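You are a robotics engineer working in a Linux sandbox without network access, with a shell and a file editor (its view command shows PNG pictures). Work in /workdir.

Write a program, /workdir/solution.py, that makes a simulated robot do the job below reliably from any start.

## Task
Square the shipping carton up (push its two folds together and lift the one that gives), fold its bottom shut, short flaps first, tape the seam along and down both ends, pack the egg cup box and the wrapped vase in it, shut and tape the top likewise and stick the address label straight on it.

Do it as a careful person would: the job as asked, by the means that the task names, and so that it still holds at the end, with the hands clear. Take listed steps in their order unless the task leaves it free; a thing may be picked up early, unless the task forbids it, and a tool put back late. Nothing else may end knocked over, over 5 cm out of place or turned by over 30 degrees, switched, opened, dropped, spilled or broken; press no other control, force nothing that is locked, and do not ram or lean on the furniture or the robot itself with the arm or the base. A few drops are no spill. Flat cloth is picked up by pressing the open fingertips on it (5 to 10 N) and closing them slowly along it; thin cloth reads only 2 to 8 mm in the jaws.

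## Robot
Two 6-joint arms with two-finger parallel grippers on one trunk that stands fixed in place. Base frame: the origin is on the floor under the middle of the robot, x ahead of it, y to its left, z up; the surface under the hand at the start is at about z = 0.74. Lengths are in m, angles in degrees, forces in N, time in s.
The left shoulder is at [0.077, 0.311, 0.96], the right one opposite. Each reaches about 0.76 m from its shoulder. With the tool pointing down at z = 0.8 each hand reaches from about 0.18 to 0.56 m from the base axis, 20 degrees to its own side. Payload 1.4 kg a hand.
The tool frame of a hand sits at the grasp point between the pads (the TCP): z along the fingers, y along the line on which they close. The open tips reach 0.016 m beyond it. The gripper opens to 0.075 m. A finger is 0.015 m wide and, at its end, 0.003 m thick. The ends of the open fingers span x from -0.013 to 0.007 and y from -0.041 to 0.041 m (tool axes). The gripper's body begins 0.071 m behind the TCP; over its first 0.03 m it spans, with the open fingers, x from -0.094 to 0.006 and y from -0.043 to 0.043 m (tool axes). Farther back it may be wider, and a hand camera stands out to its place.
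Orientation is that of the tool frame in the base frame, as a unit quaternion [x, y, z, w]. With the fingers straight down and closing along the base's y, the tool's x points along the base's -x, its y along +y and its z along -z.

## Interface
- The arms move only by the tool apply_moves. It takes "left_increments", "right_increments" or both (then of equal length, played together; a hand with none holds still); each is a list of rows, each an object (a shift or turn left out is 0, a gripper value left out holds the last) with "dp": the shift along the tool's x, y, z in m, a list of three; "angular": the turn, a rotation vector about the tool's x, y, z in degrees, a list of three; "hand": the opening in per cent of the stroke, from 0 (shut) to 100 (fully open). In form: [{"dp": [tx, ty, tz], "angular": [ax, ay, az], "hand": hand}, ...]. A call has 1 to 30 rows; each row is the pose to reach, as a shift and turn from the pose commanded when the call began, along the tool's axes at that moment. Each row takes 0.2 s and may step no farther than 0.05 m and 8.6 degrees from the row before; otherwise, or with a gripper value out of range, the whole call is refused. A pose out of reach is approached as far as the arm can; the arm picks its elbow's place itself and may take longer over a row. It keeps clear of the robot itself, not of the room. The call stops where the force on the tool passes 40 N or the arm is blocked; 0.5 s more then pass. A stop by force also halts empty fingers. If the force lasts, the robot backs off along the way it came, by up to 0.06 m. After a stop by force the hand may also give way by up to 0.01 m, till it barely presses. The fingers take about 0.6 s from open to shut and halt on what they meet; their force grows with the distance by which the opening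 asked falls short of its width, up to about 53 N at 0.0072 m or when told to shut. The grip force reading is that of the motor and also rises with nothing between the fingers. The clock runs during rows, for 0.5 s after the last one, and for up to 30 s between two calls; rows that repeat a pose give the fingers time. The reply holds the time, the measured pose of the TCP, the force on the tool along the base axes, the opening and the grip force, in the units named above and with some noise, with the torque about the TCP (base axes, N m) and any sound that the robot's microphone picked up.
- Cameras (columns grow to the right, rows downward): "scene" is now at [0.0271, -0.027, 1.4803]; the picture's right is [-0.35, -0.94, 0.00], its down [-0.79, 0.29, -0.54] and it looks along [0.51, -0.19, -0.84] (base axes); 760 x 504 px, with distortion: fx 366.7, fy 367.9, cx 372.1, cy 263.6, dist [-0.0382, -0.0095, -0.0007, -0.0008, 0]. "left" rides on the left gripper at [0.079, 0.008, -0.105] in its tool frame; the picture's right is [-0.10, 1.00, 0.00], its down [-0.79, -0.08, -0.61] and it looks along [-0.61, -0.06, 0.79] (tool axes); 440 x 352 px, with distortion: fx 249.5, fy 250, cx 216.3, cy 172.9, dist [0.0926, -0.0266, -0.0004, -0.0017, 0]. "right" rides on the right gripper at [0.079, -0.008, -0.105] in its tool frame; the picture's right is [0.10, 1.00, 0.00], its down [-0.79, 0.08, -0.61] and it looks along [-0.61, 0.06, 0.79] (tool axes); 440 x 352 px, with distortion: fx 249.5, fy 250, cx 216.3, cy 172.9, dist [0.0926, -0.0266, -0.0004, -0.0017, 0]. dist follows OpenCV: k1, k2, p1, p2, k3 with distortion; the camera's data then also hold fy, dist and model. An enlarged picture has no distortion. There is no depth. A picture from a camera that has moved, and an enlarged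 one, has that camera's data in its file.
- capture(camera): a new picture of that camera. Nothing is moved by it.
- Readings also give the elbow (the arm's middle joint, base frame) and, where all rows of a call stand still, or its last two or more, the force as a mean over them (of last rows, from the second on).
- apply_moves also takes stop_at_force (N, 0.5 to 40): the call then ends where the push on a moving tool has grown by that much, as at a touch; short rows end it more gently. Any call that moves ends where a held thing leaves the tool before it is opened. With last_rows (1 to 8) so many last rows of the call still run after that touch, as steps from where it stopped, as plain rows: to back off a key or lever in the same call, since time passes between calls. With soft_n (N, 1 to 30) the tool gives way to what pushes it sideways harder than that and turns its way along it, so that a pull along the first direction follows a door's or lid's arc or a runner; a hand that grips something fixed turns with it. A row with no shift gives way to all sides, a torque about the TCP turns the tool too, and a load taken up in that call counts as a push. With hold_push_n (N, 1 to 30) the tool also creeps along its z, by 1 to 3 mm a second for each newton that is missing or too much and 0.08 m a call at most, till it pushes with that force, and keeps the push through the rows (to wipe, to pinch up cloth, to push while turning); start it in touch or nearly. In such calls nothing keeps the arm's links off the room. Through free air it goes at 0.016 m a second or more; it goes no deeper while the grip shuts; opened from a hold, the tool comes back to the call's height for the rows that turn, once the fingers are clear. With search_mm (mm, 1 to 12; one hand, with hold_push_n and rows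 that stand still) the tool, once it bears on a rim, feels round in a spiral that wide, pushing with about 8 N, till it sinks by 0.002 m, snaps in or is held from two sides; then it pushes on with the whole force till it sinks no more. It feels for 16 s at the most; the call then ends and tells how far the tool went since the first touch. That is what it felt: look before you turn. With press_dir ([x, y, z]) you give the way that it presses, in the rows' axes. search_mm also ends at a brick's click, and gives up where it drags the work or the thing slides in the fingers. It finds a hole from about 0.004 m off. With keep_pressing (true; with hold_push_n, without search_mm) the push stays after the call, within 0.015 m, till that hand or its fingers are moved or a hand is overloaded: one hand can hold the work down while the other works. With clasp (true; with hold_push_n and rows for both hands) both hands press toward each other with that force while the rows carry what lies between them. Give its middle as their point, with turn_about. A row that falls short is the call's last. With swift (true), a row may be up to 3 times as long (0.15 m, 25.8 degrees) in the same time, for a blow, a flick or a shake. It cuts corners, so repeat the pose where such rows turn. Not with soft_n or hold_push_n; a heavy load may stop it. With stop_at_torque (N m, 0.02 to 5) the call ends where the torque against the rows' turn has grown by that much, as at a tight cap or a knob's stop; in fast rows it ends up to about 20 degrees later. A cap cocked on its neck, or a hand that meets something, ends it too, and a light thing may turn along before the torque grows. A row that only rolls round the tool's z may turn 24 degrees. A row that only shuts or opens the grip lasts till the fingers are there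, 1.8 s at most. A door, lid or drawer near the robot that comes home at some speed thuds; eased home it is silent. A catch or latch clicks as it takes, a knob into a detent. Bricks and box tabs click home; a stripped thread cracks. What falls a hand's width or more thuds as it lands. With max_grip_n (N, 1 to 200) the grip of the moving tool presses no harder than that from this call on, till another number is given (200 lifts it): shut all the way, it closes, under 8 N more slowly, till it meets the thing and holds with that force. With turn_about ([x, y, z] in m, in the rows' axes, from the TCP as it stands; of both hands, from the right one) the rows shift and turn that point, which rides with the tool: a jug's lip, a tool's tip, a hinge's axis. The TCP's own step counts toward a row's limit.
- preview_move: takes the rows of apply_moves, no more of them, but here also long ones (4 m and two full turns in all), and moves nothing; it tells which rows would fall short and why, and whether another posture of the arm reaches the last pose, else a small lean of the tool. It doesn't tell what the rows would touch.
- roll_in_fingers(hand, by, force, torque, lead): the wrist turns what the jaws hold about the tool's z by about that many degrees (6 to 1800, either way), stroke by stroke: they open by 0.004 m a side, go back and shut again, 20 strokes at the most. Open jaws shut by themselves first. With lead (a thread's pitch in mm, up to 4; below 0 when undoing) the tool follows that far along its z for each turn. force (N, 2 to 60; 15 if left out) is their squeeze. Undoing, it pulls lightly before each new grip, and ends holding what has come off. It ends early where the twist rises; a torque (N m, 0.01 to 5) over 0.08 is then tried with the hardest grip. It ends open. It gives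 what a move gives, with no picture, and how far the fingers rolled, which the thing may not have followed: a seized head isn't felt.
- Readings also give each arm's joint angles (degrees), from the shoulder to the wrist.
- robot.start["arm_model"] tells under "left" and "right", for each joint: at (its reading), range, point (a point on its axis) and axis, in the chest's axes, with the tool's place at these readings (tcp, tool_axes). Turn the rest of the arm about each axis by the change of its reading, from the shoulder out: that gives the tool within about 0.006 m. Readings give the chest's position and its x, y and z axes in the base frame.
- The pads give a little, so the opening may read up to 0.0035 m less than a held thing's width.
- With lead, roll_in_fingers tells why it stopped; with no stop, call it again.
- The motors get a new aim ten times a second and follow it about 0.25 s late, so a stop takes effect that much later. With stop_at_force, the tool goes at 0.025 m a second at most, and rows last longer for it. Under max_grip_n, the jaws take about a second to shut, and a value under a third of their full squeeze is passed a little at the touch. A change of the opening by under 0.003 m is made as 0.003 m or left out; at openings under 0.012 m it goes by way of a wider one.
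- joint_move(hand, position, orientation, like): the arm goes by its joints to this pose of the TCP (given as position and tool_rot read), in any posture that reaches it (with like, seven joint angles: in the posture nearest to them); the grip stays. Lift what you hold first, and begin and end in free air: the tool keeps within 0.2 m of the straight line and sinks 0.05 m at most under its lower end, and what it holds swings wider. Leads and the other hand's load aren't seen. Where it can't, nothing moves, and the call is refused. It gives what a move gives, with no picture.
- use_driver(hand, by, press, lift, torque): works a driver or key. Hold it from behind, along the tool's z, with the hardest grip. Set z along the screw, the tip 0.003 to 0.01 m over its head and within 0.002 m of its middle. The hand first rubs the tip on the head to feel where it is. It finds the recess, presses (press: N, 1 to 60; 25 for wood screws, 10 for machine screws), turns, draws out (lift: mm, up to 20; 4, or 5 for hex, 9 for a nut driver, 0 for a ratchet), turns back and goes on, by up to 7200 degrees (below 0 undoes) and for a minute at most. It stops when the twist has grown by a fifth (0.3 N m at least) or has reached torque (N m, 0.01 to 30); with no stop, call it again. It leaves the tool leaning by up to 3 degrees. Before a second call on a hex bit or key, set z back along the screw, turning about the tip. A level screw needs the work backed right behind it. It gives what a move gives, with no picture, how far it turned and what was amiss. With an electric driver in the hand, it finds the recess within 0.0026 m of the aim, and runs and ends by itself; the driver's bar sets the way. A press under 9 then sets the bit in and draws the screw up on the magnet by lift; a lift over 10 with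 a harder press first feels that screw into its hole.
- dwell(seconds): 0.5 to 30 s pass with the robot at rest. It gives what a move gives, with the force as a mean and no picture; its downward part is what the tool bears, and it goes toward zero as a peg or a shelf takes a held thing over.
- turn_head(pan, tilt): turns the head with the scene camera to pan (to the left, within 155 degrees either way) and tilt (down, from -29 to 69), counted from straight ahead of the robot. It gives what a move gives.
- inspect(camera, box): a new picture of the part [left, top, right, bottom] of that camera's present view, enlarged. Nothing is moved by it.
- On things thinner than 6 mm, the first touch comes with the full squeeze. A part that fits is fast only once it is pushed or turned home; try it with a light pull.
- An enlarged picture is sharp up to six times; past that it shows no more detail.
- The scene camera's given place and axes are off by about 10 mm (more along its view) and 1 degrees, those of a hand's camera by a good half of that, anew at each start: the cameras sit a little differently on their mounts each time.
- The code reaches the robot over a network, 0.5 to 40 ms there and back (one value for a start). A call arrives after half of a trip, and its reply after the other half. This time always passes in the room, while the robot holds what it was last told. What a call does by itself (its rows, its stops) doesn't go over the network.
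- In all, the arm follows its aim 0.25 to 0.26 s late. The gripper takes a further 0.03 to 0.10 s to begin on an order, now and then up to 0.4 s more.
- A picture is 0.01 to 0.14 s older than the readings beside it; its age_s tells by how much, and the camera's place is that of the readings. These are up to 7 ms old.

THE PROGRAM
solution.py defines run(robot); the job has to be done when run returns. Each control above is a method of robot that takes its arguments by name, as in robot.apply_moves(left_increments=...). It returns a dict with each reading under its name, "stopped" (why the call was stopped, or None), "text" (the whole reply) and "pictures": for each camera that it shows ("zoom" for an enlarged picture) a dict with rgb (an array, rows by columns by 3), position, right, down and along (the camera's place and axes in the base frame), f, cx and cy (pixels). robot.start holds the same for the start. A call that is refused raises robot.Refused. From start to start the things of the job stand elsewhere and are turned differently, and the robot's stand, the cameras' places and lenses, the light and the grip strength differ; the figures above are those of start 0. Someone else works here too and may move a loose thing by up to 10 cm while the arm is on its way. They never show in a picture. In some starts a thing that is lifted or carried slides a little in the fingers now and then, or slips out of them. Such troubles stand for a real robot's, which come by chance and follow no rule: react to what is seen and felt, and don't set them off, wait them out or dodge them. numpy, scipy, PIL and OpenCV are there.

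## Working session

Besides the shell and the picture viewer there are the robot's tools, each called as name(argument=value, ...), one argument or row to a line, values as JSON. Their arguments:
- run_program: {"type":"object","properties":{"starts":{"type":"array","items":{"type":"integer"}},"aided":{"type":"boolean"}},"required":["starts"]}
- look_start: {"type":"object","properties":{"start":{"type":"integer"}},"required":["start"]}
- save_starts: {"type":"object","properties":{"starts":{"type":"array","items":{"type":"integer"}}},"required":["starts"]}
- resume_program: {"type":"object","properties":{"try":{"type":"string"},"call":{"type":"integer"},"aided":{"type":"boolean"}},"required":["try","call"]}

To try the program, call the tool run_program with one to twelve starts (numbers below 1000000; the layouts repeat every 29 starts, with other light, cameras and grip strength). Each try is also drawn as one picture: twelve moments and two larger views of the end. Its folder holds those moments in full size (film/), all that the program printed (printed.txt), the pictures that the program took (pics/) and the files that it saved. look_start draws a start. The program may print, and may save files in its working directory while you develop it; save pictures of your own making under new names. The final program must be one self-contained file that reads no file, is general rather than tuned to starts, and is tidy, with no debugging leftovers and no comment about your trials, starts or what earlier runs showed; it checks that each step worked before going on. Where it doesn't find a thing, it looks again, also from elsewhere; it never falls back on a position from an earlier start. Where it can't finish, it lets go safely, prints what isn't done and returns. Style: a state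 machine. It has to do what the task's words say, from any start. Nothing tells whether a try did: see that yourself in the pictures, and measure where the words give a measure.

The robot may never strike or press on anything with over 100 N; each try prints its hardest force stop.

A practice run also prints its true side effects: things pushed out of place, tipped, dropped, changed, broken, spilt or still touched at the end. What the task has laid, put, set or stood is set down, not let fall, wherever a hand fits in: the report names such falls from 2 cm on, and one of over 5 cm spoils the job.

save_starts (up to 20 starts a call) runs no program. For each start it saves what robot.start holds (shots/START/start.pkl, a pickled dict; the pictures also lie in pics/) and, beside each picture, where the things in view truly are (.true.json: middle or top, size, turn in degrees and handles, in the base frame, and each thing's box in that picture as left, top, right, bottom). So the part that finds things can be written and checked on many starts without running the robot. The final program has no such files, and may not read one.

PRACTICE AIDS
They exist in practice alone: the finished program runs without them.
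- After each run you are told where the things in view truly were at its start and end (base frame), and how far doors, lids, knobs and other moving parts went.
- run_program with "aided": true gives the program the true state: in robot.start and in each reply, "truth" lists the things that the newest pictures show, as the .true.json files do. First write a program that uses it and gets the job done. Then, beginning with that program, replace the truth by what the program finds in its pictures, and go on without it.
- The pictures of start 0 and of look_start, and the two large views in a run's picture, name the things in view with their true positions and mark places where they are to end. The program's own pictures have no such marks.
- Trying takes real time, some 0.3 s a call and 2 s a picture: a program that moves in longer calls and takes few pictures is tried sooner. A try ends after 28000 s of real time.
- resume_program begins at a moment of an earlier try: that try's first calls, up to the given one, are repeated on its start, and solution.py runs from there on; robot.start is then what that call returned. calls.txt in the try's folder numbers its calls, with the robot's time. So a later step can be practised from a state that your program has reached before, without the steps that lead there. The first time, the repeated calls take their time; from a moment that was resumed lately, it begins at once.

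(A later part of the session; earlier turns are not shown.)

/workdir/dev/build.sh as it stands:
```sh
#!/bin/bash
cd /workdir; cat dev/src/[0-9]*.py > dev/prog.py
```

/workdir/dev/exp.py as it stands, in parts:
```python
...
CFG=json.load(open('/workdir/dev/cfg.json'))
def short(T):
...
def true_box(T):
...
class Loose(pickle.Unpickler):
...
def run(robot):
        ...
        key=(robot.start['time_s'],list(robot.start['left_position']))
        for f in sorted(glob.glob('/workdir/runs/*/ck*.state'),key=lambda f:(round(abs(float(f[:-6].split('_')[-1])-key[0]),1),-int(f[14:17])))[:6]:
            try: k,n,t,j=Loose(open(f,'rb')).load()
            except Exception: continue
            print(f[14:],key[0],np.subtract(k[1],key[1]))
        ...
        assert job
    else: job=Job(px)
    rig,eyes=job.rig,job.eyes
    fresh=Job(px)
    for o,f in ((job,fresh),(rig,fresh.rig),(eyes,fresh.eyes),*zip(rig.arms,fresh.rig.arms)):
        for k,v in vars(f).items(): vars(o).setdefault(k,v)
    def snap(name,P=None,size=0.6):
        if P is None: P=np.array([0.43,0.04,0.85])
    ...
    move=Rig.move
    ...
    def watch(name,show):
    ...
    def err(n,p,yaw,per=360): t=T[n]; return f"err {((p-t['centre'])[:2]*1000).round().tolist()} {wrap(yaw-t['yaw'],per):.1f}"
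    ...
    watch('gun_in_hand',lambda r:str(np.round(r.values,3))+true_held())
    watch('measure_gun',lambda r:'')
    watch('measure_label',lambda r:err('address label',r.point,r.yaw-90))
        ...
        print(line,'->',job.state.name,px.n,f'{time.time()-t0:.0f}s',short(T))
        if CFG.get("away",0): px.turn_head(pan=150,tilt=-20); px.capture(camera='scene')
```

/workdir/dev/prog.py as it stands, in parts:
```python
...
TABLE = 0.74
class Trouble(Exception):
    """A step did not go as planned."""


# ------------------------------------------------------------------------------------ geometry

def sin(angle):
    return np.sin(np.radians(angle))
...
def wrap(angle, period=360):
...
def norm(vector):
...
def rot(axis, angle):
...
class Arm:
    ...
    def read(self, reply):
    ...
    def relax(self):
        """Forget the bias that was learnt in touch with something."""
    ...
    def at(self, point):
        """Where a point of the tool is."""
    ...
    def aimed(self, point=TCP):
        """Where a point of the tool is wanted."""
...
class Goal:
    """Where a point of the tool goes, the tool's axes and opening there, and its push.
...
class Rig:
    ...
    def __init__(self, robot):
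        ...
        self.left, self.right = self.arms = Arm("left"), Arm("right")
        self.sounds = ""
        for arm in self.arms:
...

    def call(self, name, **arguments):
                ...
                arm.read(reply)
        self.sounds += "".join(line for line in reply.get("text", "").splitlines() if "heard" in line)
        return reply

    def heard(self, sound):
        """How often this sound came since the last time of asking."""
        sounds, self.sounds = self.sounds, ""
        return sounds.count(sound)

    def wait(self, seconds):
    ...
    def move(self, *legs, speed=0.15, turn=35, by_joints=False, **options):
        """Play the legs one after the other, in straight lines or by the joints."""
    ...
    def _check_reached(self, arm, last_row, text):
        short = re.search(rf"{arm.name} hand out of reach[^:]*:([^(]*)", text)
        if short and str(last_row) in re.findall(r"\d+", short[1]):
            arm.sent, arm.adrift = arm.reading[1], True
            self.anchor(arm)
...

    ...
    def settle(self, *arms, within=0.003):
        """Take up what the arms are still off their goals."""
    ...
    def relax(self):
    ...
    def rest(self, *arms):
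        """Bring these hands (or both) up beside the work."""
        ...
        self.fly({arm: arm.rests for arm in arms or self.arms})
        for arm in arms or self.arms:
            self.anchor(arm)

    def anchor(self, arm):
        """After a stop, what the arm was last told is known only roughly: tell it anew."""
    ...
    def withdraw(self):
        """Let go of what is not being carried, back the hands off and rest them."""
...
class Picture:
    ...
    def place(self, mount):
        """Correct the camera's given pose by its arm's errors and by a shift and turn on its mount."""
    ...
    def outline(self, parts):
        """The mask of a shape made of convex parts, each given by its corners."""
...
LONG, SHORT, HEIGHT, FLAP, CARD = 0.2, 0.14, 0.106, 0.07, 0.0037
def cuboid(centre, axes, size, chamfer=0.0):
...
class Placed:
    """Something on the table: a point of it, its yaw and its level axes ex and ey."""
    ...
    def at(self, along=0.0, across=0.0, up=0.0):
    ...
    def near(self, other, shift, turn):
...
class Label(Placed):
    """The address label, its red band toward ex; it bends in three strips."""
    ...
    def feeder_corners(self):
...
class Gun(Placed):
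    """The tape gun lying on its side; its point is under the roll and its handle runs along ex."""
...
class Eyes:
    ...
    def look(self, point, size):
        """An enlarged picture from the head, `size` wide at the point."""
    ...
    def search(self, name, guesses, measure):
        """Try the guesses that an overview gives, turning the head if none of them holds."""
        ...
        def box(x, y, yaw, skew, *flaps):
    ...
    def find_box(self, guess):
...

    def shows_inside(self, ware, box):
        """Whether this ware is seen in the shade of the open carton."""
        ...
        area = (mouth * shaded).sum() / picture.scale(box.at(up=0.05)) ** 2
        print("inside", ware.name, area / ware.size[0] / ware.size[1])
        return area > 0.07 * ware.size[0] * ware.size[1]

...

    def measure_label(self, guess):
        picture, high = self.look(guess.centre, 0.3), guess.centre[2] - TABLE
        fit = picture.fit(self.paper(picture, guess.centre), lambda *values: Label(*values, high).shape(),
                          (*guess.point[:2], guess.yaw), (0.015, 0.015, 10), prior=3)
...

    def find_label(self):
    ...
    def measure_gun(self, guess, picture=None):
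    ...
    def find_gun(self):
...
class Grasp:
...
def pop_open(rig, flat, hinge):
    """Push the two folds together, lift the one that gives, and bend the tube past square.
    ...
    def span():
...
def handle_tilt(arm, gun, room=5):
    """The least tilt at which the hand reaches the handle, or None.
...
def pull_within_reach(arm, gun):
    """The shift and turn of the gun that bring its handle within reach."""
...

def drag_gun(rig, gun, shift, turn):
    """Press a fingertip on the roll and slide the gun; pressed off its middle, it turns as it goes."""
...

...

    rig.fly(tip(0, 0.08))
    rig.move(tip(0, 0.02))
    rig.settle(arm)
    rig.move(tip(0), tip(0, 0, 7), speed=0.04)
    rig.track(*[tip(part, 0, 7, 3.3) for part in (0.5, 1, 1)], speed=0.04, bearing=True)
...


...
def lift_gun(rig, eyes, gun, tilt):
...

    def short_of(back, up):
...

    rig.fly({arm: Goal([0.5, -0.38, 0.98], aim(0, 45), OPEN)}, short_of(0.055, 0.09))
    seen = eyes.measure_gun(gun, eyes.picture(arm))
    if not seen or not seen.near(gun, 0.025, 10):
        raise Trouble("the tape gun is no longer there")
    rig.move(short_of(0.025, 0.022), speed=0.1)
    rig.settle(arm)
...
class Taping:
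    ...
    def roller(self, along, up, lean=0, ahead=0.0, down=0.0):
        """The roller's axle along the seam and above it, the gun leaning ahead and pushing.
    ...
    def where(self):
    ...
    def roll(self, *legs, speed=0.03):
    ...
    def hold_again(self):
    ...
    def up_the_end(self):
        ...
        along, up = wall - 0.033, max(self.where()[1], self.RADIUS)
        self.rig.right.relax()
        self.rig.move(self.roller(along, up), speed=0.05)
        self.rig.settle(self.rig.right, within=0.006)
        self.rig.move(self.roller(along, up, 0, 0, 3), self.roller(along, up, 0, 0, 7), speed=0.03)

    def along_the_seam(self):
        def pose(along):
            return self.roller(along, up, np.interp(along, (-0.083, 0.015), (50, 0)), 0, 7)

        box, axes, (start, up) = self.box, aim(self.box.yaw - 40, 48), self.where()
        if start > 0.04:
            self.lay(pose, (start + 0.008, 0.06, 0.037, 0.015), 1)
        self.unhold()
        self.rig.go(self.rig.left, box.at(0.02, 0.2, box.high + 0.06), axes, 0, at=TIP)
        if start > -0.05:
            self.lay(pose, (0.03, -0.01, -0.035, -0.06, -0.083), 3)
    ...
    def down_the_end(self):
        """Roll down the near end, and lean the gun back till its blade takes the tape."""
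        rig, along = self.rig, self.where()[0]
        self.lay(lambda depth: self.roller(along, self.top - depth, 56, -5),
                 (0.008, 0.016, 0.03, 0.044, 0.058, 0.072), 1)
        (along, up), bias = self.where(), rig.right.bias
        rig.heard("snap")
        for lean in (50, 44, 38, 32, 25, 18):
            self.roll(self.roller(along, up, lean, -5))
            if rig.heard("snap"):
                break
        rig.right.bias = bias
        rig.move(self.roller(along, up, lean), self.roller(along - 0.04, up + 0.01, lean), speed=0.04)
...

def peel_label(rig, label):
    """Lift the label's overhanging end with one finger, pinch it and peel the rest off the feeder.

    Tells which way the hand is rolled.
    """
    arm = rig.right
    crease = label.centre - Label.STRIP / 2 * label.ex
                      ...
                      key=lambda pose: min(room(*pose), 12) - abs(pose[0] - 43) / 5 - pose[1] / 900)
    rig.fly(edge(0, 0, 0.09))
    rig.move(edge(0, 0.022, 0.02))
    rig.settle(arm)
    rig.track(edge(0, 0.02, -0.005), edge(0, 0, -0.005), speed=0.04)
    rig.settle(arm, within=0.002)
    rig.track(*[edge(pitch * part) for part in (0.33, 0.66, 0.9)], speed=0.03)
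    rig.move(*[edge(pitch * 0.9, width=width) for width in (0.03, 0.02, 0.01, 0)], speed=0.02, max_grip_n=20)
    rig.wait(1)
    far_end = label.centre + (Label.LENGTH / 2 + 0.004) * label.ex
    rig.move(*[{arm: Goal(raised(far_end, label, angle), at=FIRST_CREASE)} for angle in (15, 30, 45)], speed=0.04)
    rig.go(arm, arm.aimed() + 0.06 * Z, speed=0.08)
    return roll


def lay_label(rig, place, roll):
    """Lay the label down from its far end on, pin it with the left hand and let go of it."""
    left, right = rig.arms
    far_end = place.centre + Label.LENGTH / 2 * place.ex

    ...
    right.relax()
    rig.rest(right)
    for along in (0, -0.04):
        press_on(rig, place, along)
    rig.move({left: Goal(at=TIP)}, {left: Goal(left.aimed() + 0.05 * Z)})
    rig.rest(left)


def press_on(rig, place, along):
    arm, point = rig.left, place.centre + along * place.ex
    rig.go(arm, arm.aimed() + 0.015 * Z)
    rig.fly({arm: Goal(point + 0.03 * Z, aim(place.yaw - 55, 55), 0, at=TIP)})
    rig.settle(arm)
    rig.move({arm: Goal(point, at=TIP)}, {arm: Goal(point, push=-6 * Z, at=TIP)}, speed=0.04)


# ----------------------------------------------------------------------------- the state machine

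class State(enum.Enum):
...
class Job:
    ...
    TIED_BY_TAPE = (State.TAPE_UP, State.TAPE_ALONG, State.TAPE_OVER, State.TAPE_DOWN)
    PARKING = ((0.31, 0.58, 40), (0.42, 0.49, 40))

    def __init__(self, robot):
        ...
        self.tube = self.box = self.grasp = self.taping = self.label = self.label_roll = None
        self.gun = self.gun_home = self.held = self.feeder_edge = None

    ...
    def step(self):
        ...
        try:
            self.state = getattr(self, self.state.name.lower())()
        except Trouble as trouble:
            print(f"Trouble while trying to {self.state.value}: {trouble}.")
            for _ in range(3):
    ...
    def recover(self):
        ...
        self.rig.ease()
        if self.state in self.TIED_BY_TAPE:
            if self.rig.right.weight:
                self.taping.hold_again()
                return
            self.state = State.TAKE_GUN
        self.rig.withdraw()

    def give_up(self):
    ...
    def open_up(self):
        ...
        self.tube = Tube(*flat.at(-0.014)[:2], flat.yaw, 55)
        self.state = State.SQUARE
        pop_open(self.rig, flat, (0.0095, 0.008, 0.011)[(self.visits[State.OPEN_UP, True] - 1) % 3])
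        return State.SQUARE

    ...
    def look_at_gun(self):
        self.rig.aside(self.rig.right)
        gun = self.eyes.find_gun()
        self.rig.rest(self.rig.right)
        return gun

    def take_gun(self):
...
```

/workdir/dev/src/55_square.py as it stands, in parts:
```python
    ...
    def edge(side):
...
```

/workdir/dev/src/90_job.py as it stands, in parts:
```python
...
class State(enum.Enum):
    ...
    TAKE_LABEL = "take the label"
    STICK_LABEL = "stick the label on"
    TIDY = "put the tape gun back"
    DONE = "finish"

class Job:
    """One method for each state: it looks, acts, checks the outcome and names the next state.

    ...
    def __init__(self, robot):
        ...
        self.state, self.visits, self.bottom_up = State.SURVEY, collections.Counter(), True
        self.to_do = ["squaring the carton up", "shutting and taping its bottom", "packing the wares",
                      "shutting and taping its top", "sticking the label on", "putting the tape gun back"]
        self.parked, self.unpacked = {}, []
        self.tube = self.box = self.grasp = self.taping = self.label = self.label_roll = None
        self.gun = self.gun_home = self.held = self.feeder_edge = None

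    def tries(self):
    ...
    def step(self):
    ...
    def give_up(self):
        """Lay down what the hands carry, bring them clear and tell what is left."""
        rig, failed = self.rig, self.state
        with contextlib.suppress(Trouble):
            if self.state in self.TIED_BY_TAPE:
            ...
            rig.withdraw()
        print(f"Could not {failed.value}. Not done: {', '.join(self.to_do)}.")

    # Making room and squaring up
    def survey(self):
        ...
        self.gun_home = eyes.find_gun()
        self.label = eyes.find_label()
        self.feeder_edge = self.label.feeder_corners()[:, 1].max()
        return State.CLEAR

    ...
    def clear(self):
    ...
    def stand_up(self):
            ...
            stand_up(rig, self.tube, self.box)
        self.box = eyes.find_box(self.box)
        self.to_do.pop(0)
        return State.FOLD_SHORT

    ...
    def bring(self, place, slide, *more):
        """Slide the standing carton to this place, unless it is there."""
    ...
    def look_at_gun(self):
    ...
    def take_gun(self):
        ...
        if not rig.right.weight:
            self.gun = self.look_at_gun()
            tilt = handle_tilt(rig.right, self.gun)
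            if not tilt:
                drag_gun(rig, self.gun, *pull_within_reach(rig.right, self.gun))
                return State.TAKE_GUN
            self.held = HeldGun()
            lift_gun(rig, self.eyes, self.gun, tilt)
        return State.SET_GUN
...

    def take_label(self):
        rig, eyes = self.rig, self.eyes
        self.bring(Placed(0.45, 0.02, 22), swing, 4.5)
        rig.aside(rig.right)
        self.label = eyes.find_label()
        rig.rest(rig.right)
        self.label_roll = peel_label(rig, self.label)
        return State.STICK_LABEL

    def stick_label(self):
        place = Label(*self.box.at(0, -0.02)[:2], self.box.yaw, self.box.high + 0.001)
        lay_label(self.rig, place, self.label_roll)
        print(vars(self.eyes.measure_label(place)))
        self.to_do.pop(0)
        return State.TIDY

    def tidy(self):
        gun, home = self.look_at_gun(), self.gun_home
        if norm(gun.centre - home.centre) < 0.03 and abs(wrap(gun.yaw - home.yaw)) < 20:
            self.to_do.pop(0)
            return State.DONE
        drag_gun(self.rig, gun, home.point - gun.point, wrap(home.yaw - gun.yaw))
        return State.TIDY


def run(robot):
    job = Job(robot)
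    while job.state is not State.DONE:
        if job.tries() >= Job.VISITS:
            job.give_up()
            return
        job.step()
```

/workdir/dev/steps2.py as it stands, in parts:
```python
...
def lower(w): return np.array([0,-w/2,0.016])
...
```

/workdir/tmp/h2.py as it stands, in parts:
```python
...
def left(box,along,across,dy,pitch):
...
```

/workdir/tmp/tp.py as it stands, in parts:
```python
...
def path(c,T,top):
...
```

View /workdir/tmp/c.png

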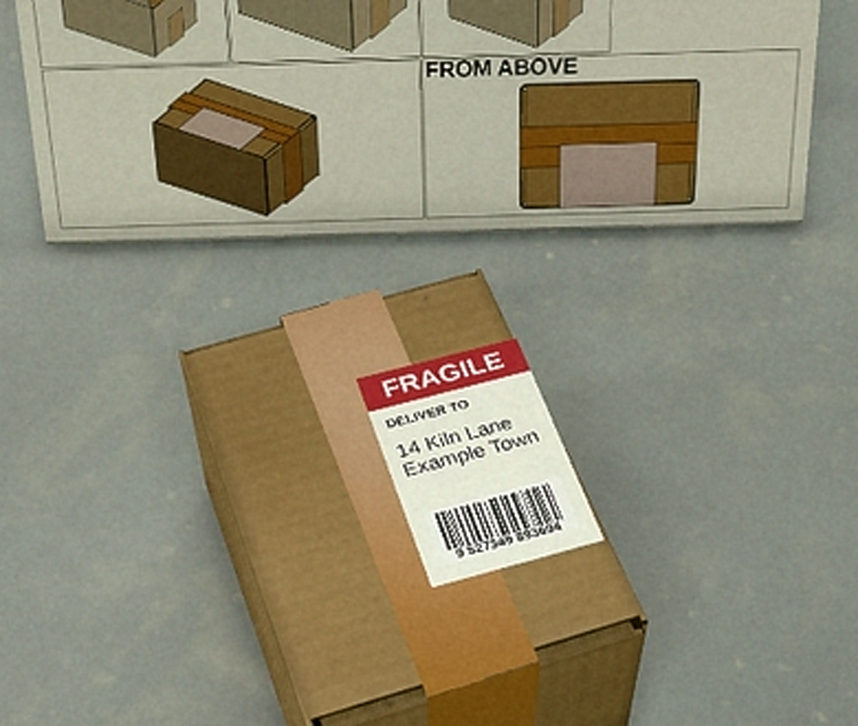

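```bash
cd /workdir; for r in 111 112 113; do echo $r; awk '/== TAPE_OVER/{p=1} /== LAY_GUN/{p=0} p' runs/${r}_start0/trace.txt | cut -c1-130 | grep -v "^==" | tail -n 24; done
```

```text
111
341 over_the_edge:1858 | r [0.368,0.026,0.92] d[-1,-2,0] r1 F[0,-1,2] w21.8
342 roll:1799 | r [0.366,0.026,0.92] d[2,-4,0] r1 F[1,-2,2] w21.8
343 roll:1799 | r [0.36,0.03,0.92] d[2,-3,0] r0 F[0,-2,2] w21.8
344 roll:1799 | r [0.351,0.038,0.92] d[-2,3,0] r1 F[0,-2,1] w21.8
345 roll:1799 | r [0.333,0.039,0.898] d[-15,1,-22] r4 F[-1,0,-4] w21.8
346 over_the_edge:1864 | r [0.334,0.027,0.876] d[2,-17,-11] r3 F[-1,0,-3] w21.8
349 roll:1799 | r [0.343,0.038,0.872] d[3,-3,6] r1 F[-4,1,-2] w21.8
350 roll:1799 | r [0.345,0.036,0.858] d[5,-5,3] r1 F[-4,0,-2] w21.8
351 roll:1799 | r [0.345,0.035,0.851] d[5,-5,5] r1 F[-4,0,-3] w21.8
352 roll:1799 | r [0.344,0.034,0.837] d[4,-6,1] r2 F[-3,1,-1] w21.8
353 roll:1799 | r [0.345,0.038,0.835] d[0,0,-1] r1 F[-4,1,-5] w21.8
354 roll:1799 | r [0.347,0.037,0.838] d[1,-1,1] r1 F[-4,2,-6] w21.8
355 roll:1799 | r [0.35,0.045,0.844] d[4,7,8] r2 F[-6,2,-4] w21.8
356 roll:1799 | r [0.354,0.049,0.853] d[8,11,16] r3 F[-5,2,-3] w21.8
357 down_the_end:1881 | r [0.299,0.058,0.838] d[-10,4,-8] r2 F[1,1,-6] w21.8 :: bb=90 fb=90 lb=90 lw=87 rb=90 front [0.427, -0.079
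361 unhold:1815 | l [0.487,0.003,0.972] d[4,-4,-2] r1 F[0,1,-1] w0.0
362 lift_off:1886 | l [0.485,0.161,1.009] d[2,3,-5] r1 F[0,1,0] w0.0
363 lift_off:1887 | l [0.328,0.359,1.003] d[-2,-1,3] r1 F[0,0,2] w0.0
364 lift_off:1888 | r [0.302,0.061,0.981] d[1,3,1] r1 F[-1,1,-5] w21.8
365 lift_off:1889 | r [0.498,-0.251,1.042] d[-2,-1,-8] r2 F[0,0,-3] w21.8
366 find_box ([0.454, -0.013], -22) skew -3 flaps [83.0, 82.0, 82.0, 86.0] err [-3.0, -1.0] -1.0 bb=90 fb=90 lb=90 lw=87 rb=90 fro
112
113
342 over_the_edge:1883 | r [0.369,0.029,0.92] d[0,1,0] r0 F[0,-1,1] w21.8
343 roll:1813 | r [0.364,0.031,0.921] d[1,1,1] r0 F[0,0,0] w21.8
344 roll:1813 | r [0.357,0.034,0.92] d[-1,1,0] r0 F[-1,0,-1] w21.8
345 roll:1813 | r [0.354,0.034,0.92] d[1,-2,0] r0 F[0,-2,-1] w21.8
346 roll:1813 | r [0.34,0.04,0.91] d[-6,2,-10] r2 F[-2,0,-3] w21.8
347 over_the_edge:1889 | r [0.342,0.04,0.898] d[4,-2,6] r1 F[-3,1,-4] w21.8
350 roll:1813 | r [0.348,0.037,0.902] d[5,-2,10] r2 F[-4,2,-2] w21.8 ~rip
351 roll:1813 | r [0.349,0.038,0.887] d[6,-1,9] r2 F[-4,1,-2] w21.8
352 roll:1813 | r [0.347,0.034,0.864] d[3,-5,1] r1 F[-5,0,-3] w21.8 ~rip
353 roll:1813 | r [0.345,0.032,0.848] d[2,-7,-2] r1 F[-5,0,-3] w21.8
354 roll:1813 | r [0.347,0.036,0.838] d[3,-3,3] r1 F[-5,2,-3] w21.8
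355 roll:1813 | r [0.352,0.034,0.837] d[4,-3,-1] r1 F[-5,1,-6] w21.8
356 roll:1813 | r [0.352,0.035,0.839] d[4,-3,1] r1 F[-4,2,-5] w21.8
357 roll:1813 | r [0.353,0.039,0.847] d[6,1,9] r2 F[-6,2,-4] w21.8 ~snap
358 down_the_end:1907 | r [0.31,0.054,0.845] d[-1,1,-3] r1 F[0,0,-5] w21.8
361 unhold:1840 | l [0.488,0.005,0.983] d[5,-2,9] r2 F[0,0,0] w0.0
362 lift_off:1912 | l [0.486,0.158,1.014] d[2,1,0] r1 F[0,0,-1] w0.0
363 lift_off:1913 | l [0.33,0.359,1.003] d[0,-1,3] r1 F[1,0,2] w0.0
364 lift_off:1914 | r [0.31,0.056,0.98] d[1,2,0] r1 F[1,1,-4] w21.8
365 lift_off:1915 | r [0.499,-0.254,1.044] d[-1,-4,-6] r1 F[1,1,-3] w21.8
366 find_box ([0.455, -0.013], -22) skew -3 flaps [88.0, 88.0, 82.0, 85.0] err [-2.0, -1.0] -1.0 bb=90 fb=90 lb=90 lw=87 rb=90 fro
```

```bash
cd /workdir
python3 - <<'E'
import sys; sys.path.insert(0,'dev'); from ed import sub
# sounds
sub('30','self.sounds = ""','self.sounds = collections.Counter()')
sub('30','''        self.sounds += "".join(line for line in reply.get("text", "").splitlines() if "heard" in line)
''','''        for line in re.findall(r"heard:(.*)", reply.get("text", "")):
            self.sounds.update(re.findall(r"\\w+", line))
''')
sub('30','''        sounds, self.sounds = self.sounds, ""
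        return sounds.count(sound)
''','''        return self.sounds.pop(sound, 0)
''')
sub('30','''        short = re.search(rf"{arm.name} hand out of reach[^:]*:([^(]*)", text)
        if short and str(last_row) in re.findall(r"\\d+", short[1]):
''','''        short = re.search(rf"{arm.name} hand out of reach[^:]*:([^(]*)(.*)", text)
        if short and (str(last_row) in re.findall(r"\\d+", short[1]) or "other arm" in short[2]):
''')
sub('30','''        for arm in arms or self.arms:
            self.anchor(arm)
''','''        for arm in arms or self.arms:
            arm.adrift |= norm(arm.lag()) > 0.025
            self.anchor(arm)
''')
sub('70','''        rig, along = self.rig, self.where()[0]
        self.lay(lambda depth: self.roller(along, self.top - depth, 56, -5),
                 (0.008, 0.016, 0.03, 0.044, 0.058, 0.072), 1)
        (along, up), bias = self.where(), rig.right.bias
        rig.heard("snap")
        for lean in (50, 44, 38, 32, 25, 18):
            self.roll(self.roller(along, up, lean, -5))
            if rig.heard("snap"):
                break
''','''        def pose(depth):
            return self.roller(along, self.top - depth, 56, -5)

        rig, along, leans = self.rig, self.where()[0], (50, 44, 38, 32, 26)
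        rig.heard("snap")
        self.lay(pose, (0.008, 0.016, 0.03, 0.044), 1)
        for depth in (0.052, 0.059, 0.066):
            self.roll(pose(depth))
            if rig.heard("snap"):
                leans = leans[:3]
                break
        (along, up), bias = self.where(), rig.right.bias
        for lean in leans:
            self.roll(self.roller(along, up, lean, -5))
            if rig.heard("snap"):
                break
''')
sub('70','def drag_gun(rig, gun, shift, turn):','''def check_gun(eyes, gun):
    """Make sure, with the camera of the hand above it, that the gun still lies there."""
    seen = eyes.measure_gun(gun, eyes.picture(eyes.rig.right))
    if not seen or not seen.near(gun, 0.025, 10):
        raise Moved("the tape gun is no longer there")


def drag_gun(rig, eyes, gun, shift, turn):''')
sub('70','''    rig.fly(tip(0, 0.08))
    rig.move(tip(0, 0.02))
''','''    rig.fly(tip(0, 0.08))
    check_gun(eyes, gun)
    rig.move(tip(0, 0.02))
''')
sub('70','''    seen = eyes.measure_gun(gun, eyes.picture(arm))
    if not seen or not seen.near(gun, 0.025, 10):
        raise Trouble("the tape gun is no longer there")
    rig.move(short_of(0.025''','''    check_gun(eyes, gun)
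    rig.move(short_of(0.025''')
sub('10','''    """A step did not go as planned."""
''','''    """A step did not go as planned."""


class Moved(Trouble):
    """A thing is no longer where it was seen, though the robot has not touched it."""
''')
# label
sub('48','''    def measure_label(self, guess):
        picture, high = self.look(guess.centre, 0.3), guess.centre[2] - TABLE
''','''    def measure_label(self, guess, picture=None):
        picture, high = picture or self.look(guess.centre, 0.3), guess.centre[2] - TABLE
''')
sub('80','''def peel_label(rig, label):
    """Lift the label's overhanging end with one finger, pinch it and peel the rest off the feeder.

    Tells which way the hand is rolled.
    """
''','''def holds_label(arm):
    return 0.00015 < arm.width < 0.003


def peel_label(rig, eyes, label):
    """Lift the label's overhanging end with one finger, pinch it and peel the rest off the feeder.

    Tells which way the hand is rolled, and how far off the label's middle line it pinches.
    """
''')
sub('80','''    rig.fly(edge(0, 0, 0.09))
''','''    rig.fly(edge(0, 0, 0.09))
    seen = eyes.measure_label(label, eyes.picture(arm))
    if not seen or not seen.near(label, 0.02, 8):
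        raise Moved("the label is no longer there")
''')
sub('80','''    rig.wait(1)
''','''    rig.wait(1)
    aside = (arm.at(TIP) - seen.point) @ label.ey
''')
sub('80','''    return roll


def lay_label(rig, place, roll):''','''    if not holds_label(arm):
        raise Trouble("the label is not between the fingers")
    return roll, aside


def lay_label(rig, place, roll, aside):''')
sub('80','far_end = place.centre + Label.LENGTH / 2 * place.ex','far_end = place.centre + Label.LENGTH / 2 * place.ex + aside * place.ey')
sub('80','''    right.relax()
    rig.rest(right)
    for along in (0, -0.04):
        press_on(rig, place, along)
    rig.move({left: Goal(at=TIP)}, {left: Goal(left.aimed() + 0.05 * Z)})
    rig.rest(left)


def press_on(rig, place, along):
    arm, point = rig.left, place.centre + along * place.ex
    rig.go(arm, arm.aimed() + 0.015 * Z)
    rig.fly({arm: Goal(point + 0.03 * Z, aim(place.yaw - 55, 55), 0, at=TIP)})
    rig.settle(arm)
    rig.move({arm: Goal(point, at=TIP)}, {arm: Goal(point, push=-6 * Z, at=TIP)}, speed=0.04)
''','''    rig.rest(right)
    let_up(rig)
    rig.rest(left)


def press_on(rig, label, along):
    """Press the left fingertips on the label, this far from its middle."""
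    arm, point = rig.left, label.centre + along * label.ex
    rig.fly({arm: Goal(point + 0.03 * Z, aim(label.yaw - 55, 55), 0, at=TIP)})
    rig.settle(arm, within=0.005)
    rig.move({arm: Goal(point, at=TIP)}, {arm: Goal(point, push=-6 * Z, at=TIP)}, speed=0.04)


def let_up(rig):
    arm = rig.left
    rig.move({arm: Goal(at=TIP)}, {arm: Goal(arm.aimed() + 0.035 * Z)})
''')
s=open('dev/src/90_job.py').read()
i=s.index('    def take_label(self):')
s=s[:i]+'''    def take_label(self):
        rig, eyes = self.rig, self.eyes
        self.bring(Placed(0.45, 0.02, 22), swing, 4.5)
        rig.aside(rig.right)
        label = eyes.find_label()
        rig.rest(rig.right)
        if norm(label.point - self.box.point) < 0.15:
            return State.RUB_LABEL
        self.label_grip = peel_label(rig, eyes, label)
        return State.STICK_LABEL

    def label_place(self):
        return Label(*self.box.at(0, -0.017)[:2], self.box.yaw, self.box.high + 0.001)

    def stick_label(self):
        if holds_label(self.rig.right):
            lay_label(self.rig, self.label_place(), *self.label_grip)
        return State.RUB_LABEL

    def rub_label(self):
        rig, eyes = self.rig, self.eyes
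        self.box = eyes.find_box(self.box)
        label = eyes.measure_label(self.label_place())
        if not label:
            return State.TAKE_LABEL
        for along in (0.04, 0, -0.04):
            press_on(rig, label, along)
            let_up(rig)
        rig.rest(rig.left)
        if abs(wrap(label.yaw - self.box.yaw, 180)) < 8:
            self.to_do.remove(Step.LABEL)
        return State.TIDY

    def tidy(self):
        gun, home = self.look_at_gun(), self.gun_home
        if norm(gun.centre - home.centre) < 0.03 and abs(wrap(gun.yaw - home.yaw)) < 20:
            self.to_do.remove(Step.TIDY)
            return State.DONE
        drag_gun(self.rig, self.eyes, gun, home.point - gun.point, wrap(home.yaw - gun.yaw))
        return State.TIDY


def run(robot):
    job = Job(robot)
    while job.state is not State.DONE and job.tries() < Job.VISITS:
        job.step()
    if job.state is not State.DONE:
        job.give_up()
    print(f"Not done: {', '.join(step.value for step in job.to_do)}." if job.to_do else "The job is done.")
'''
open('dev/src/90_job.py','w').write(s)
sub('90','''    STICK_LABEL = "stick the label on"
''','''    STICK_LABEL = "lay the label on the carton"
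    RUB_LABEL = "press the label down"
''')
sub('90','''class Job:
''','''class Step(enum.Enum):
    SQUARE = "squaring the carton up"
    BOTTOM = "shutting and taping its bottom"
    PACK = "packing the wares"
    TOP = "shutting and taping its top"
    LABEL = "sticking the label on straight"
    TIDY = "putting the tape gun back"


class Job:
''')
sub('90','''        self.to_do = ["squaring the carton up", "shutting and taping its bottom", "packing the wares",
                      "shutting and taping its top", "sticking the label on", "putting the tape gun back"]
        self.parked, self.unpacked = {}, []
        self.tube = self.box = self.grasp = self.taping = self.label = self.label_roll = None
''','''        self.to_do, self.parked, self.unpacked = list(Step), {}, []
        self.tube = self.box = self.grasp = self.taping = self.label_grip = None
''')
sub('90','''        """Lay down what the hands carry, bring them clear and tell what is left."""
        rig, failed = self.rig, self.state
''','''        """Lay down what the hands carry and bring them clear."""
        rig = self.rig
        print(f"Could not {self.state.value}.")
''')
sub('90','''        print(f"Could not {failed.value}. Not done: {', '.join(self.to_do)}.")
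''','')
sub('90','''        self.label = eyes.find_label()
        self.feeder_edge = self.label.feeder_corners()[:, 1].max()
''','''        self.feeder_edge = eyes.find_label().feeder_corners()[:, 1].max()
''')
sub('90','''        self.box = eyes.find_box(self.box)
        self.to_do.pop(0)
''','''        self.box = eyes.find_box(self.box)
        self.to_do.remove(Step.SQUARE)
''')
sub('90','''        self.to_do.pop(0)
        return State.LAY_GUN''','''        self.to_do.remove(Step.BOTTOM if self.bottom_up else Step.TOP)
        return State.LAY_GUN''')
sub('90','self.to_do.pop(0)','self.to_do.remove(Step.PACK)')
sub('90','''            self.gun = self.look_at_gun()
            tilt = handle_tilt(rig.right, self.gun)
            if not tilt:
                drag_gun(rig, self.gun, *pull_within_reach(rig.right, self.gun))
                return State.TAKE_GUN
''','''            self.gun = self.look_at_gun()
            self.gun_home = self.gun_home or self.gun
            tilt = handle_tilt(rig.right, self.gun)
            if not tilt:
                drag_gun(rig, self.eyes, self.gun, *pull_within_reach(rig.right, self.gun))
                return State.TAKE_GUN
''')
E
cat dev/src/55_square.py
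```

```text
# ---------------------------------------------------------------------------- skills: squaring up

def drag_flat(rig, flat, to, turn):
    """Press two fingertips on the flat carton, slide its middle to `to` and turn it by `turn`."""
    def spot(arm, part):
        return flat.centre + part * (to - flat.centre) + 0.085 * arm.side * heading(90 + turn * (part - 0.5))

    def tips(part, up=0.0, press=0, pull=0.0):
        return {arm: Goal(spot(arm, part) + (0.011 + up) * Z, aim(yaw_of(spot(arm, 0.5) - arm.base), 62), 0,
                          press * (pull * unit(spot(arm, part + 0.1) - spot(arm, part)) - Z), TIP)
                for arm in rig.arms}

    rig.fly(tips(0, 0.06))
    rig.move(tips(0, 0.02))
    rig.settle(*rig.arms)
    rig.move(tips(0), tips(0, 0, 7), speed=0.04)
    strokes = int(np.ceil(max(norm(to - flat.centre) / 0.04, abs(turn) / 15)))
    rig.track(*[tips(part, 0, 7, 0.35) for part in np.linspace(0, 1, strokes + 1)[1:]],
              tips(1, 0, 7, 0.2), speed=0.06, bearing=True)
    rig.relax()
    rig.move(tips(1), tips(1, 0.06), speed=0.08)
    rig.rest()


def upper_fold(low_fold, tube, angle):
    """Where the fold that gives is at this opening, given the one that stays on the table."""
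    return low_fold + (LONG + 0.002 + 0.142 * cos(angle)) * tube.ex + (0.002 + 0.142 * sin(angle)) * Z


def diagonal(tube, angle, torque):
    """The push on the upper fold, toward the lower one, that opens the tube with this torque."""
    way = -unit(upper_fold(0, tube, angle))
    return way * torque / (SHORT * norm(np.cross(cos(angle) * tube.ex + sin(angle) * Z, way)))


def pop_open(rig, flat, hinge):
    """Push the two folds together, lift the one that gives, and bend the tube past square.

    The flat tube buckles only if each fold is touched at its hinge; that of the fold that gives is
    taken to be `hinge` high.  One right finger stands on the table and the other parts from it, up
    a slope that meets the fold at that height.  Returns whether the tube opened.
    """
    left, right = rig.arms
    heel, width = np.array([0, 0.003, 0.016]), 0.012

    def edge(side):
        return np.array([0, side * (width / 2 + 0.0035), 0.016])

    def stop(point, pitch=54, push=(0, 0, 0)):
        return Goal(point, frame(cos(pitch) * flat.ex - sin(pitch) * Z, x=-flat.ey), 0, push, heel)

    def pusher(point, lean=16, angle=0, push=(0, 0, 0), side=-1):
        return Goal(point, rot(flat.ey, lean) @ aim(flat.yaw + 90, 87 - angle / 4), width, push, edge(side))

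    def squeeze(angle, lean, push):
        backing = -0.9 * push * (1, 1, 0) - 8 * Z
        return {left: stop(low - 0.002 * flat.ex, np.interp(angle, (40, 95), (54, 33)), backing),
                right: pusher(upper_fold(low, flat, angle), lean, angle, push, 1)}

    def pressing(angle, lean, force):
        return squeeze(angle, lean, -force * unit(upper_fold(0, flat, angle)))

    def span():
        return norm(right.at(edge(1)) - left.at(heel))

    low, foot = flat.at(-0.011), flat.at(LONG + SHORT + 0.026)
    rig.fly({left: stop(low + 0.06 * Z), right: pusher(foot + 0.08 * Z)})
    rig.move({left: stop(low + 0.02 * Z), right: pusher(foot + 0.02 * Z)})
    rig.settle(left, right)
    rig.move({left: stop(low), right: pusher(foot)},
             {left: stop(low, push=-8 * Z), right: pusher(foot, push=-4 * Z)}, speed=0.03)
    foot, low = right.at(edge(-1)), flat.at((left.at(heel) - flat.point) @ flat.ex)
    gap = (foot - low) @ flat.ex - LONG - SHORT - 0.005
    lean, width = atan2(hinge, gap), np.hypot(hinge, gap) - 0.003
    rig.move({right: pusher(foot, lean, push=-4 * Z)})
    rig.move(pressing(3, lean, 5), pressing(12, 20, 6), speed=0.04)
    if span() > LONG + SHORT - 0.015:
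        rig.move(pressing(25, 27, 7), pressing(25, 27, 23), speed=0.05, turn=15)
        rig.move(pressing(31, 24, 17), pressing(38, 20, 12), pressing(48, 16, 9), speed=0.04)
    opened = span() < LONG + SHORT - 0.02 and right.position[2] > TABLE + 0.09
    if opened:
        rig.track(*[squeeze(angle, 22 - angle / 7, diagonal(flat, angle, 0.42)) for angle in range(58, 110, 10)],
                  speed=0.08, bearing=True)
        rig.relax()
        rig.move(*[squeeze(angle, 10, diagonal(flat, angle, torque))
                   for angle, torque in ((90, 0.25), (75, 0.12), (60, 0))], speed=0.08)
    else:
        rig.move(pressing(20, 16, 5), pressing(7, 16, 4), pressing(7, 16, 0), speed=0.05)
    rig.move({left: Goal(left.aimed() - 0.04 * flat.ex + 0.03 * Z),
              right: Goal(right.aimed() + 0.02 * flat.ex + 0.03 * Z)}, speed=0.06)
    rig.move({left: Goal(left.aimed() + 0.08 * Z, rot(flat.ey, 15) @ left.wanted[1]),
              right: Goal(right.aimed() + 0.015 * flat.ex + 0.04 * Z)})
    rig.rest()
    return opened


def shove(rig, tube, to):
    """Push the lying tube along with the open fingers on its lower fold till it lies as `to` does."""
    arm = rig.left

    def fingers(place, along, up=0.012):
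        return {arm: Goal(place.at(along, 0, up), aim(place.yaw, 60, 180), OPEN, at=TIP)}

    rig.fly(fingers(tube, -0.05, 0.1))
    rig.move(fingers(tube, -0.02))
    rig.settle(arm)
    rig.track(*[fingers(tube.toward(to, part), 0.003) for part in (0, 0.15, 0.4, 0.7, 1)], speed=0.07)
    rig.move(fingers(to, -0.05, 0.06))
    rig.rest(arm)


def set_square(rig, tube, hold):
    """Fold the tube over as far as it goes and hold it there, so that it springs back to square."""
    left, right = rig.arms
    edge, low = np.array([-0.003, 0.003, 0.016]), tube.at(-0.012)

    def stop(back=0.0, up=0.0, down=0):
        return Goal(low - back * tube.ex + up * Z, rot(tube.ey, -58) @ aim(tube.yaw + 90, 62), 0, -down * Z, edge)

    def fork(angle, effort=1.0, off=0.0):
        """The open fingers astride the upper fold; they part as it widens."""
        inward = -cos(angle / 2) * tube.ex - sin(angle / 2) * Z
        steep = min(88, 42 + 1.5 * (angle - 100))
        way = -unit(upper_fold(0, tube, angle)) if angle < 100 else -cos(steep) * tube.ex - sin(steep) * Z
        torque = effort * min(0.45, 0.009 * max(angle - tube.angle, 0) + 0.05)
        push = way * torque / (SHORT * norm(np.cross(cos(angle) * tube.ex + sin(angle) * Z, way)))
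        return Goal(upper_fold(low, tube, angle) + (0.025 * cos(angle / 2) - off) * inward,
                    rot(tube.ey, 90 - angle / 2) @ aim(tube.yaw + 90, 78), 0.05 * sin(angle / 2), push, TIP)

    before = fork(tube.angle, 0, 0.07)
    rig.fly({left: stop(0.03, 0.06), right: Goal(before.point + 0.05 * Z, before.axes, before.width, at=TIP)})
    rig.move({left: stop(0.003, 0.015), right: before})
    rig.settle(left, right)
    rig.move({left: stop()}, {left: stop(down=8)}, speed=0.03)
    rig.move({right: fork(tube.angle)}, speed=0.05)
    rig.move(*[{right: fork(angle)} for angle in np.linspace(tube.angle, 118, 8)[1:]], speed=0.06)
    rig.move({right: fork(126), left: stop(0.002, 0.004)}, {right: fork(132), left: stop(0.07, 0.01)},
             {right: fork(137), left: stop(0.13, 0.03)}, speed=0.1)
    rig.go(right, push=-20 * Z - 1.5 * tube.ex, at=TIP)
    rig.wait(hold)
    rig.move(*[{right: fork(angle, effort)} for angle, effort in ((132, 0.6), (120, 0.3), (105, 0))],
             {right: fork(95, 0, 0.07)}, speed=0.08)
    rig.rest()


def stand_up(rig, tube, to):
    """Pinch the upper bottom flap and tip the tube onto its top flaps, to stand as `to` does."""
    arm = rig.right
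    start = tube.at(LONG / 2 + SHORT * cos(tube.angle) + 0.018, -0.105)
    end = to.at(0.018, SHORT / 2 + 0.001)

    def tipped(angle, bend, up=0.0):
        turn = wrap(to.yaw - tube.yaw) * angle / 90
        point = start + (end - start) * angle / 90 + (0.269 * sin(32.1 + angle) + up) * Z
        return Goal(point, rot(-heading(tube.yaw + turn), angle + bend) @ aim(tube.yaw + turn + 135, 0, -90))

    pinch = tipped(0, 22, 0.006)
    rig.fly({arm: Goal(pinch.point - 0.06 * tube.ey + 0.06 * tube.ex + 0.058 * Z,
                       rot(-tube.ex, 12) @ pinch.axes, 0.045)})
    rig.go(arm, pinch.point - 0.045 * tube.ey + 0.03 * tube.ex + 0.013 * Z, rot(-tube.ex, 8) @ pinch.axes)
    rig.settle(arm)
    rig.move({arm: pinch}, speed=0.06)
    rig.settle(arm)
    rig.jaws(arm, 0, force=25)
    check_pinched(arm)
    arm.carry(0.6)
    rig.move(*[{arm: tipped(angle, max(12, 22 - angle / 3))} for angle in (10, 20, 30, 45, 60, 75, 90)],
             speed=0.08, turn=25)
    arm.carry()
    rig.move({arm: tipped(90, 0, -0.003)}, speed=0.04)
    rig.jaws(arm, 0.038)
    rig.go(arm, arm.aimed() - 0.07 * arm.wanted[1][:, 2])
    rig.rest(arm)


def check_pinched(arm):
    if not 0.0008 < arm.width < 0.012:
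        raise Trouble(f"the {arm.name} fingers missed the flap")
```

```bash
cd /workdir; python3 - <<'E'
import sys; sys.path.insert(0,'dev'); from ed import sub
sub('10','''class Moved(Trouble):
    """A thing is no longer where it was seen, though the robot has not touched it."""
''','''class GunMoved(Trouble):
    """The tape gun is no longer where it was seen, though the robot has not touched it."""
''')
sub('70','raise Moved(','raise GunMoved(')
sub('80','raise Moved(','raise Trouble(')
sub('90','''            self.gun = self.look_at_gun()
            self.gun_home = self.gun_home or self.gun
''','''            self.look_at_gun()
''')
sub('90','''        self.rig.aside(self.rig.right)
        gun = self.eyes.find_gun()
        self.rig.rest(self.rig.right)
        return gun
''','''        """Find the lying gun; where someone else has moved it, its home moves along."""
        self.rig.aside(self.rig.right)
        before, self.gun, home = self.gun, self.eyes.find_gun(), self.gun_home
        if isinstance(self.trouble, GunMoved):
            self.gun_home = Gun(*(home.point + self.gun.point - before.point)[:2],
                                home.yaw + self.gun.yaw - before.yaw)
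        self.rig.rest(self.rig.right)
''')
sub('90','''        gun, home = self.look_at_gun(), self.gun_home
''','''        self.look_at_gun()
        gun, home = self.gun, self.gun_home
''')
sub('90','''            self.state = getattr(self, self.state.name.lower())()
        except Trouble as trouble:
''','''            self.state, self.trouble = getattr(self, self.state.name.lower())(), None
        except Trouble as trouble:
            self.trouble = trouble
''')
sub('90','self.gun = self.gun_home = self.held = self.feeder_edge = None','self.gun = self.gun_home = self.held = self.feeder_edge = self.trouble = None')
sub('90','''        if self.state in self.TIED_BY_TAPE:
            if self.rig.right.weight:
                self.taping.hold_again()
                return
            self.state = State.TAKE_GUN
        self.rig.withdraw()
''','''        if self.state in self.TIED_BY_TAPE and self.rig.right.weight:
            self.taping.hold_again()
            return
        self.state = self.AFTER_TROUBLE.get(self.state, self.state)
        self.rig.withdraw()
''')
sub('90','''    PARKING = (''','''    AFTER_TROUBLE = {State.OPEN_UP: State.SQUARE, **dict.fromkeys(TIED_BY_TAPE, State.TAKE_GUN)}
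    PARKING = (''')
sub('90','''        self.state = State.SQUARE
        pop_open(self.rig, flat, (0.0095, 0.008, 0.011)[(self.visits[State.OPEN_UP, True] - 1) % 3])
''','''        pop_open(self.rig, flat, (0.0095, 0.008, 0.011)[(self.tries() - 1) % 3])
''')
sub('55','''    a slope that meets the fold at that height.  Returns whether the tube opened.
''','''    a slope that meets the fold at that height.
''')
sub('55','''    opened = span() < LONG + SHORT - 0.02 and right.position[2] > TABLE + 0.09
    if opened:
''','''    if span() < LONG + SHORT - 0.02 and right.position[2] > TABLE + 0.09:
''')
sub('55','''    rig.rest()
    return opened
''','''    rig.rest()
''')
sub('48','''        print("inside", ware.name, area / ware.size[0] / ware.size[1])
''','')
sub('48','''    def shows_inside(self''','''    def mouth_shade(self, box):
        picture = self.look(box.at(up=0.08), 0.4)
        mouth = picture.outline([cuboid(box.at(up=0.18), rot(Z, box.yaw), (LONG - 0.02, SHORT - 0.02, 0))]) > 0
        return np.percentile(picture.value[mouth], (10, 30, 50, 90))

    def shows_inside(self''')
s=open('dev/exp.py').read()
s=s.replace("        job.step()\n","        if name=='TURN_OVER' or name=='FETCH2' and not job.tries(): print(px.n,'mouth',name,eyes.mouth_shade(eyes.find_box(job.box)),file=tr)\n        job.step()\n")
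s=s.replace("""        if CFG.get("away",0)""","""        if job.state is State.DONE:
            snap('end',job.box.at(up=0.08),0.35)
            try:
                c,y=true_box(T); l=T['address label']; print('label',((np.array(l['centre'])-c)@rot(Z,y)*1000).round(),round(wrap(l['yaw']+90-y,180)),[s.name for s in job.to_do])
            except KeyError as e: print('no truth',e)
        if CFG.get("away",0)""")
s=s.replace("    rig,eyes=job.rig,job.eyes\n","    rig,eyes=job.rig,job.eyes\n    if isinstance(rig.sounds,str): rig.sounds=collections.Counter(); job.to_do=list(Step)\n")
s=s.replace("watch('measure_gun',lambda r:'')","watch('measure_gun',lambda r:err('red tape gun',r.at(0.035,0.009),r.yaw+180))")
open('dev/exp.py','w').write(s)
E
sh dev/build.sh; python3 -m pyflakes dev/prog.py 2>&1 | head; echo '{"snap":{},"visits":4,"film":1,"away":1}' > dev/cfg.json
```

```text
python3.13: No module named pyflakes
```

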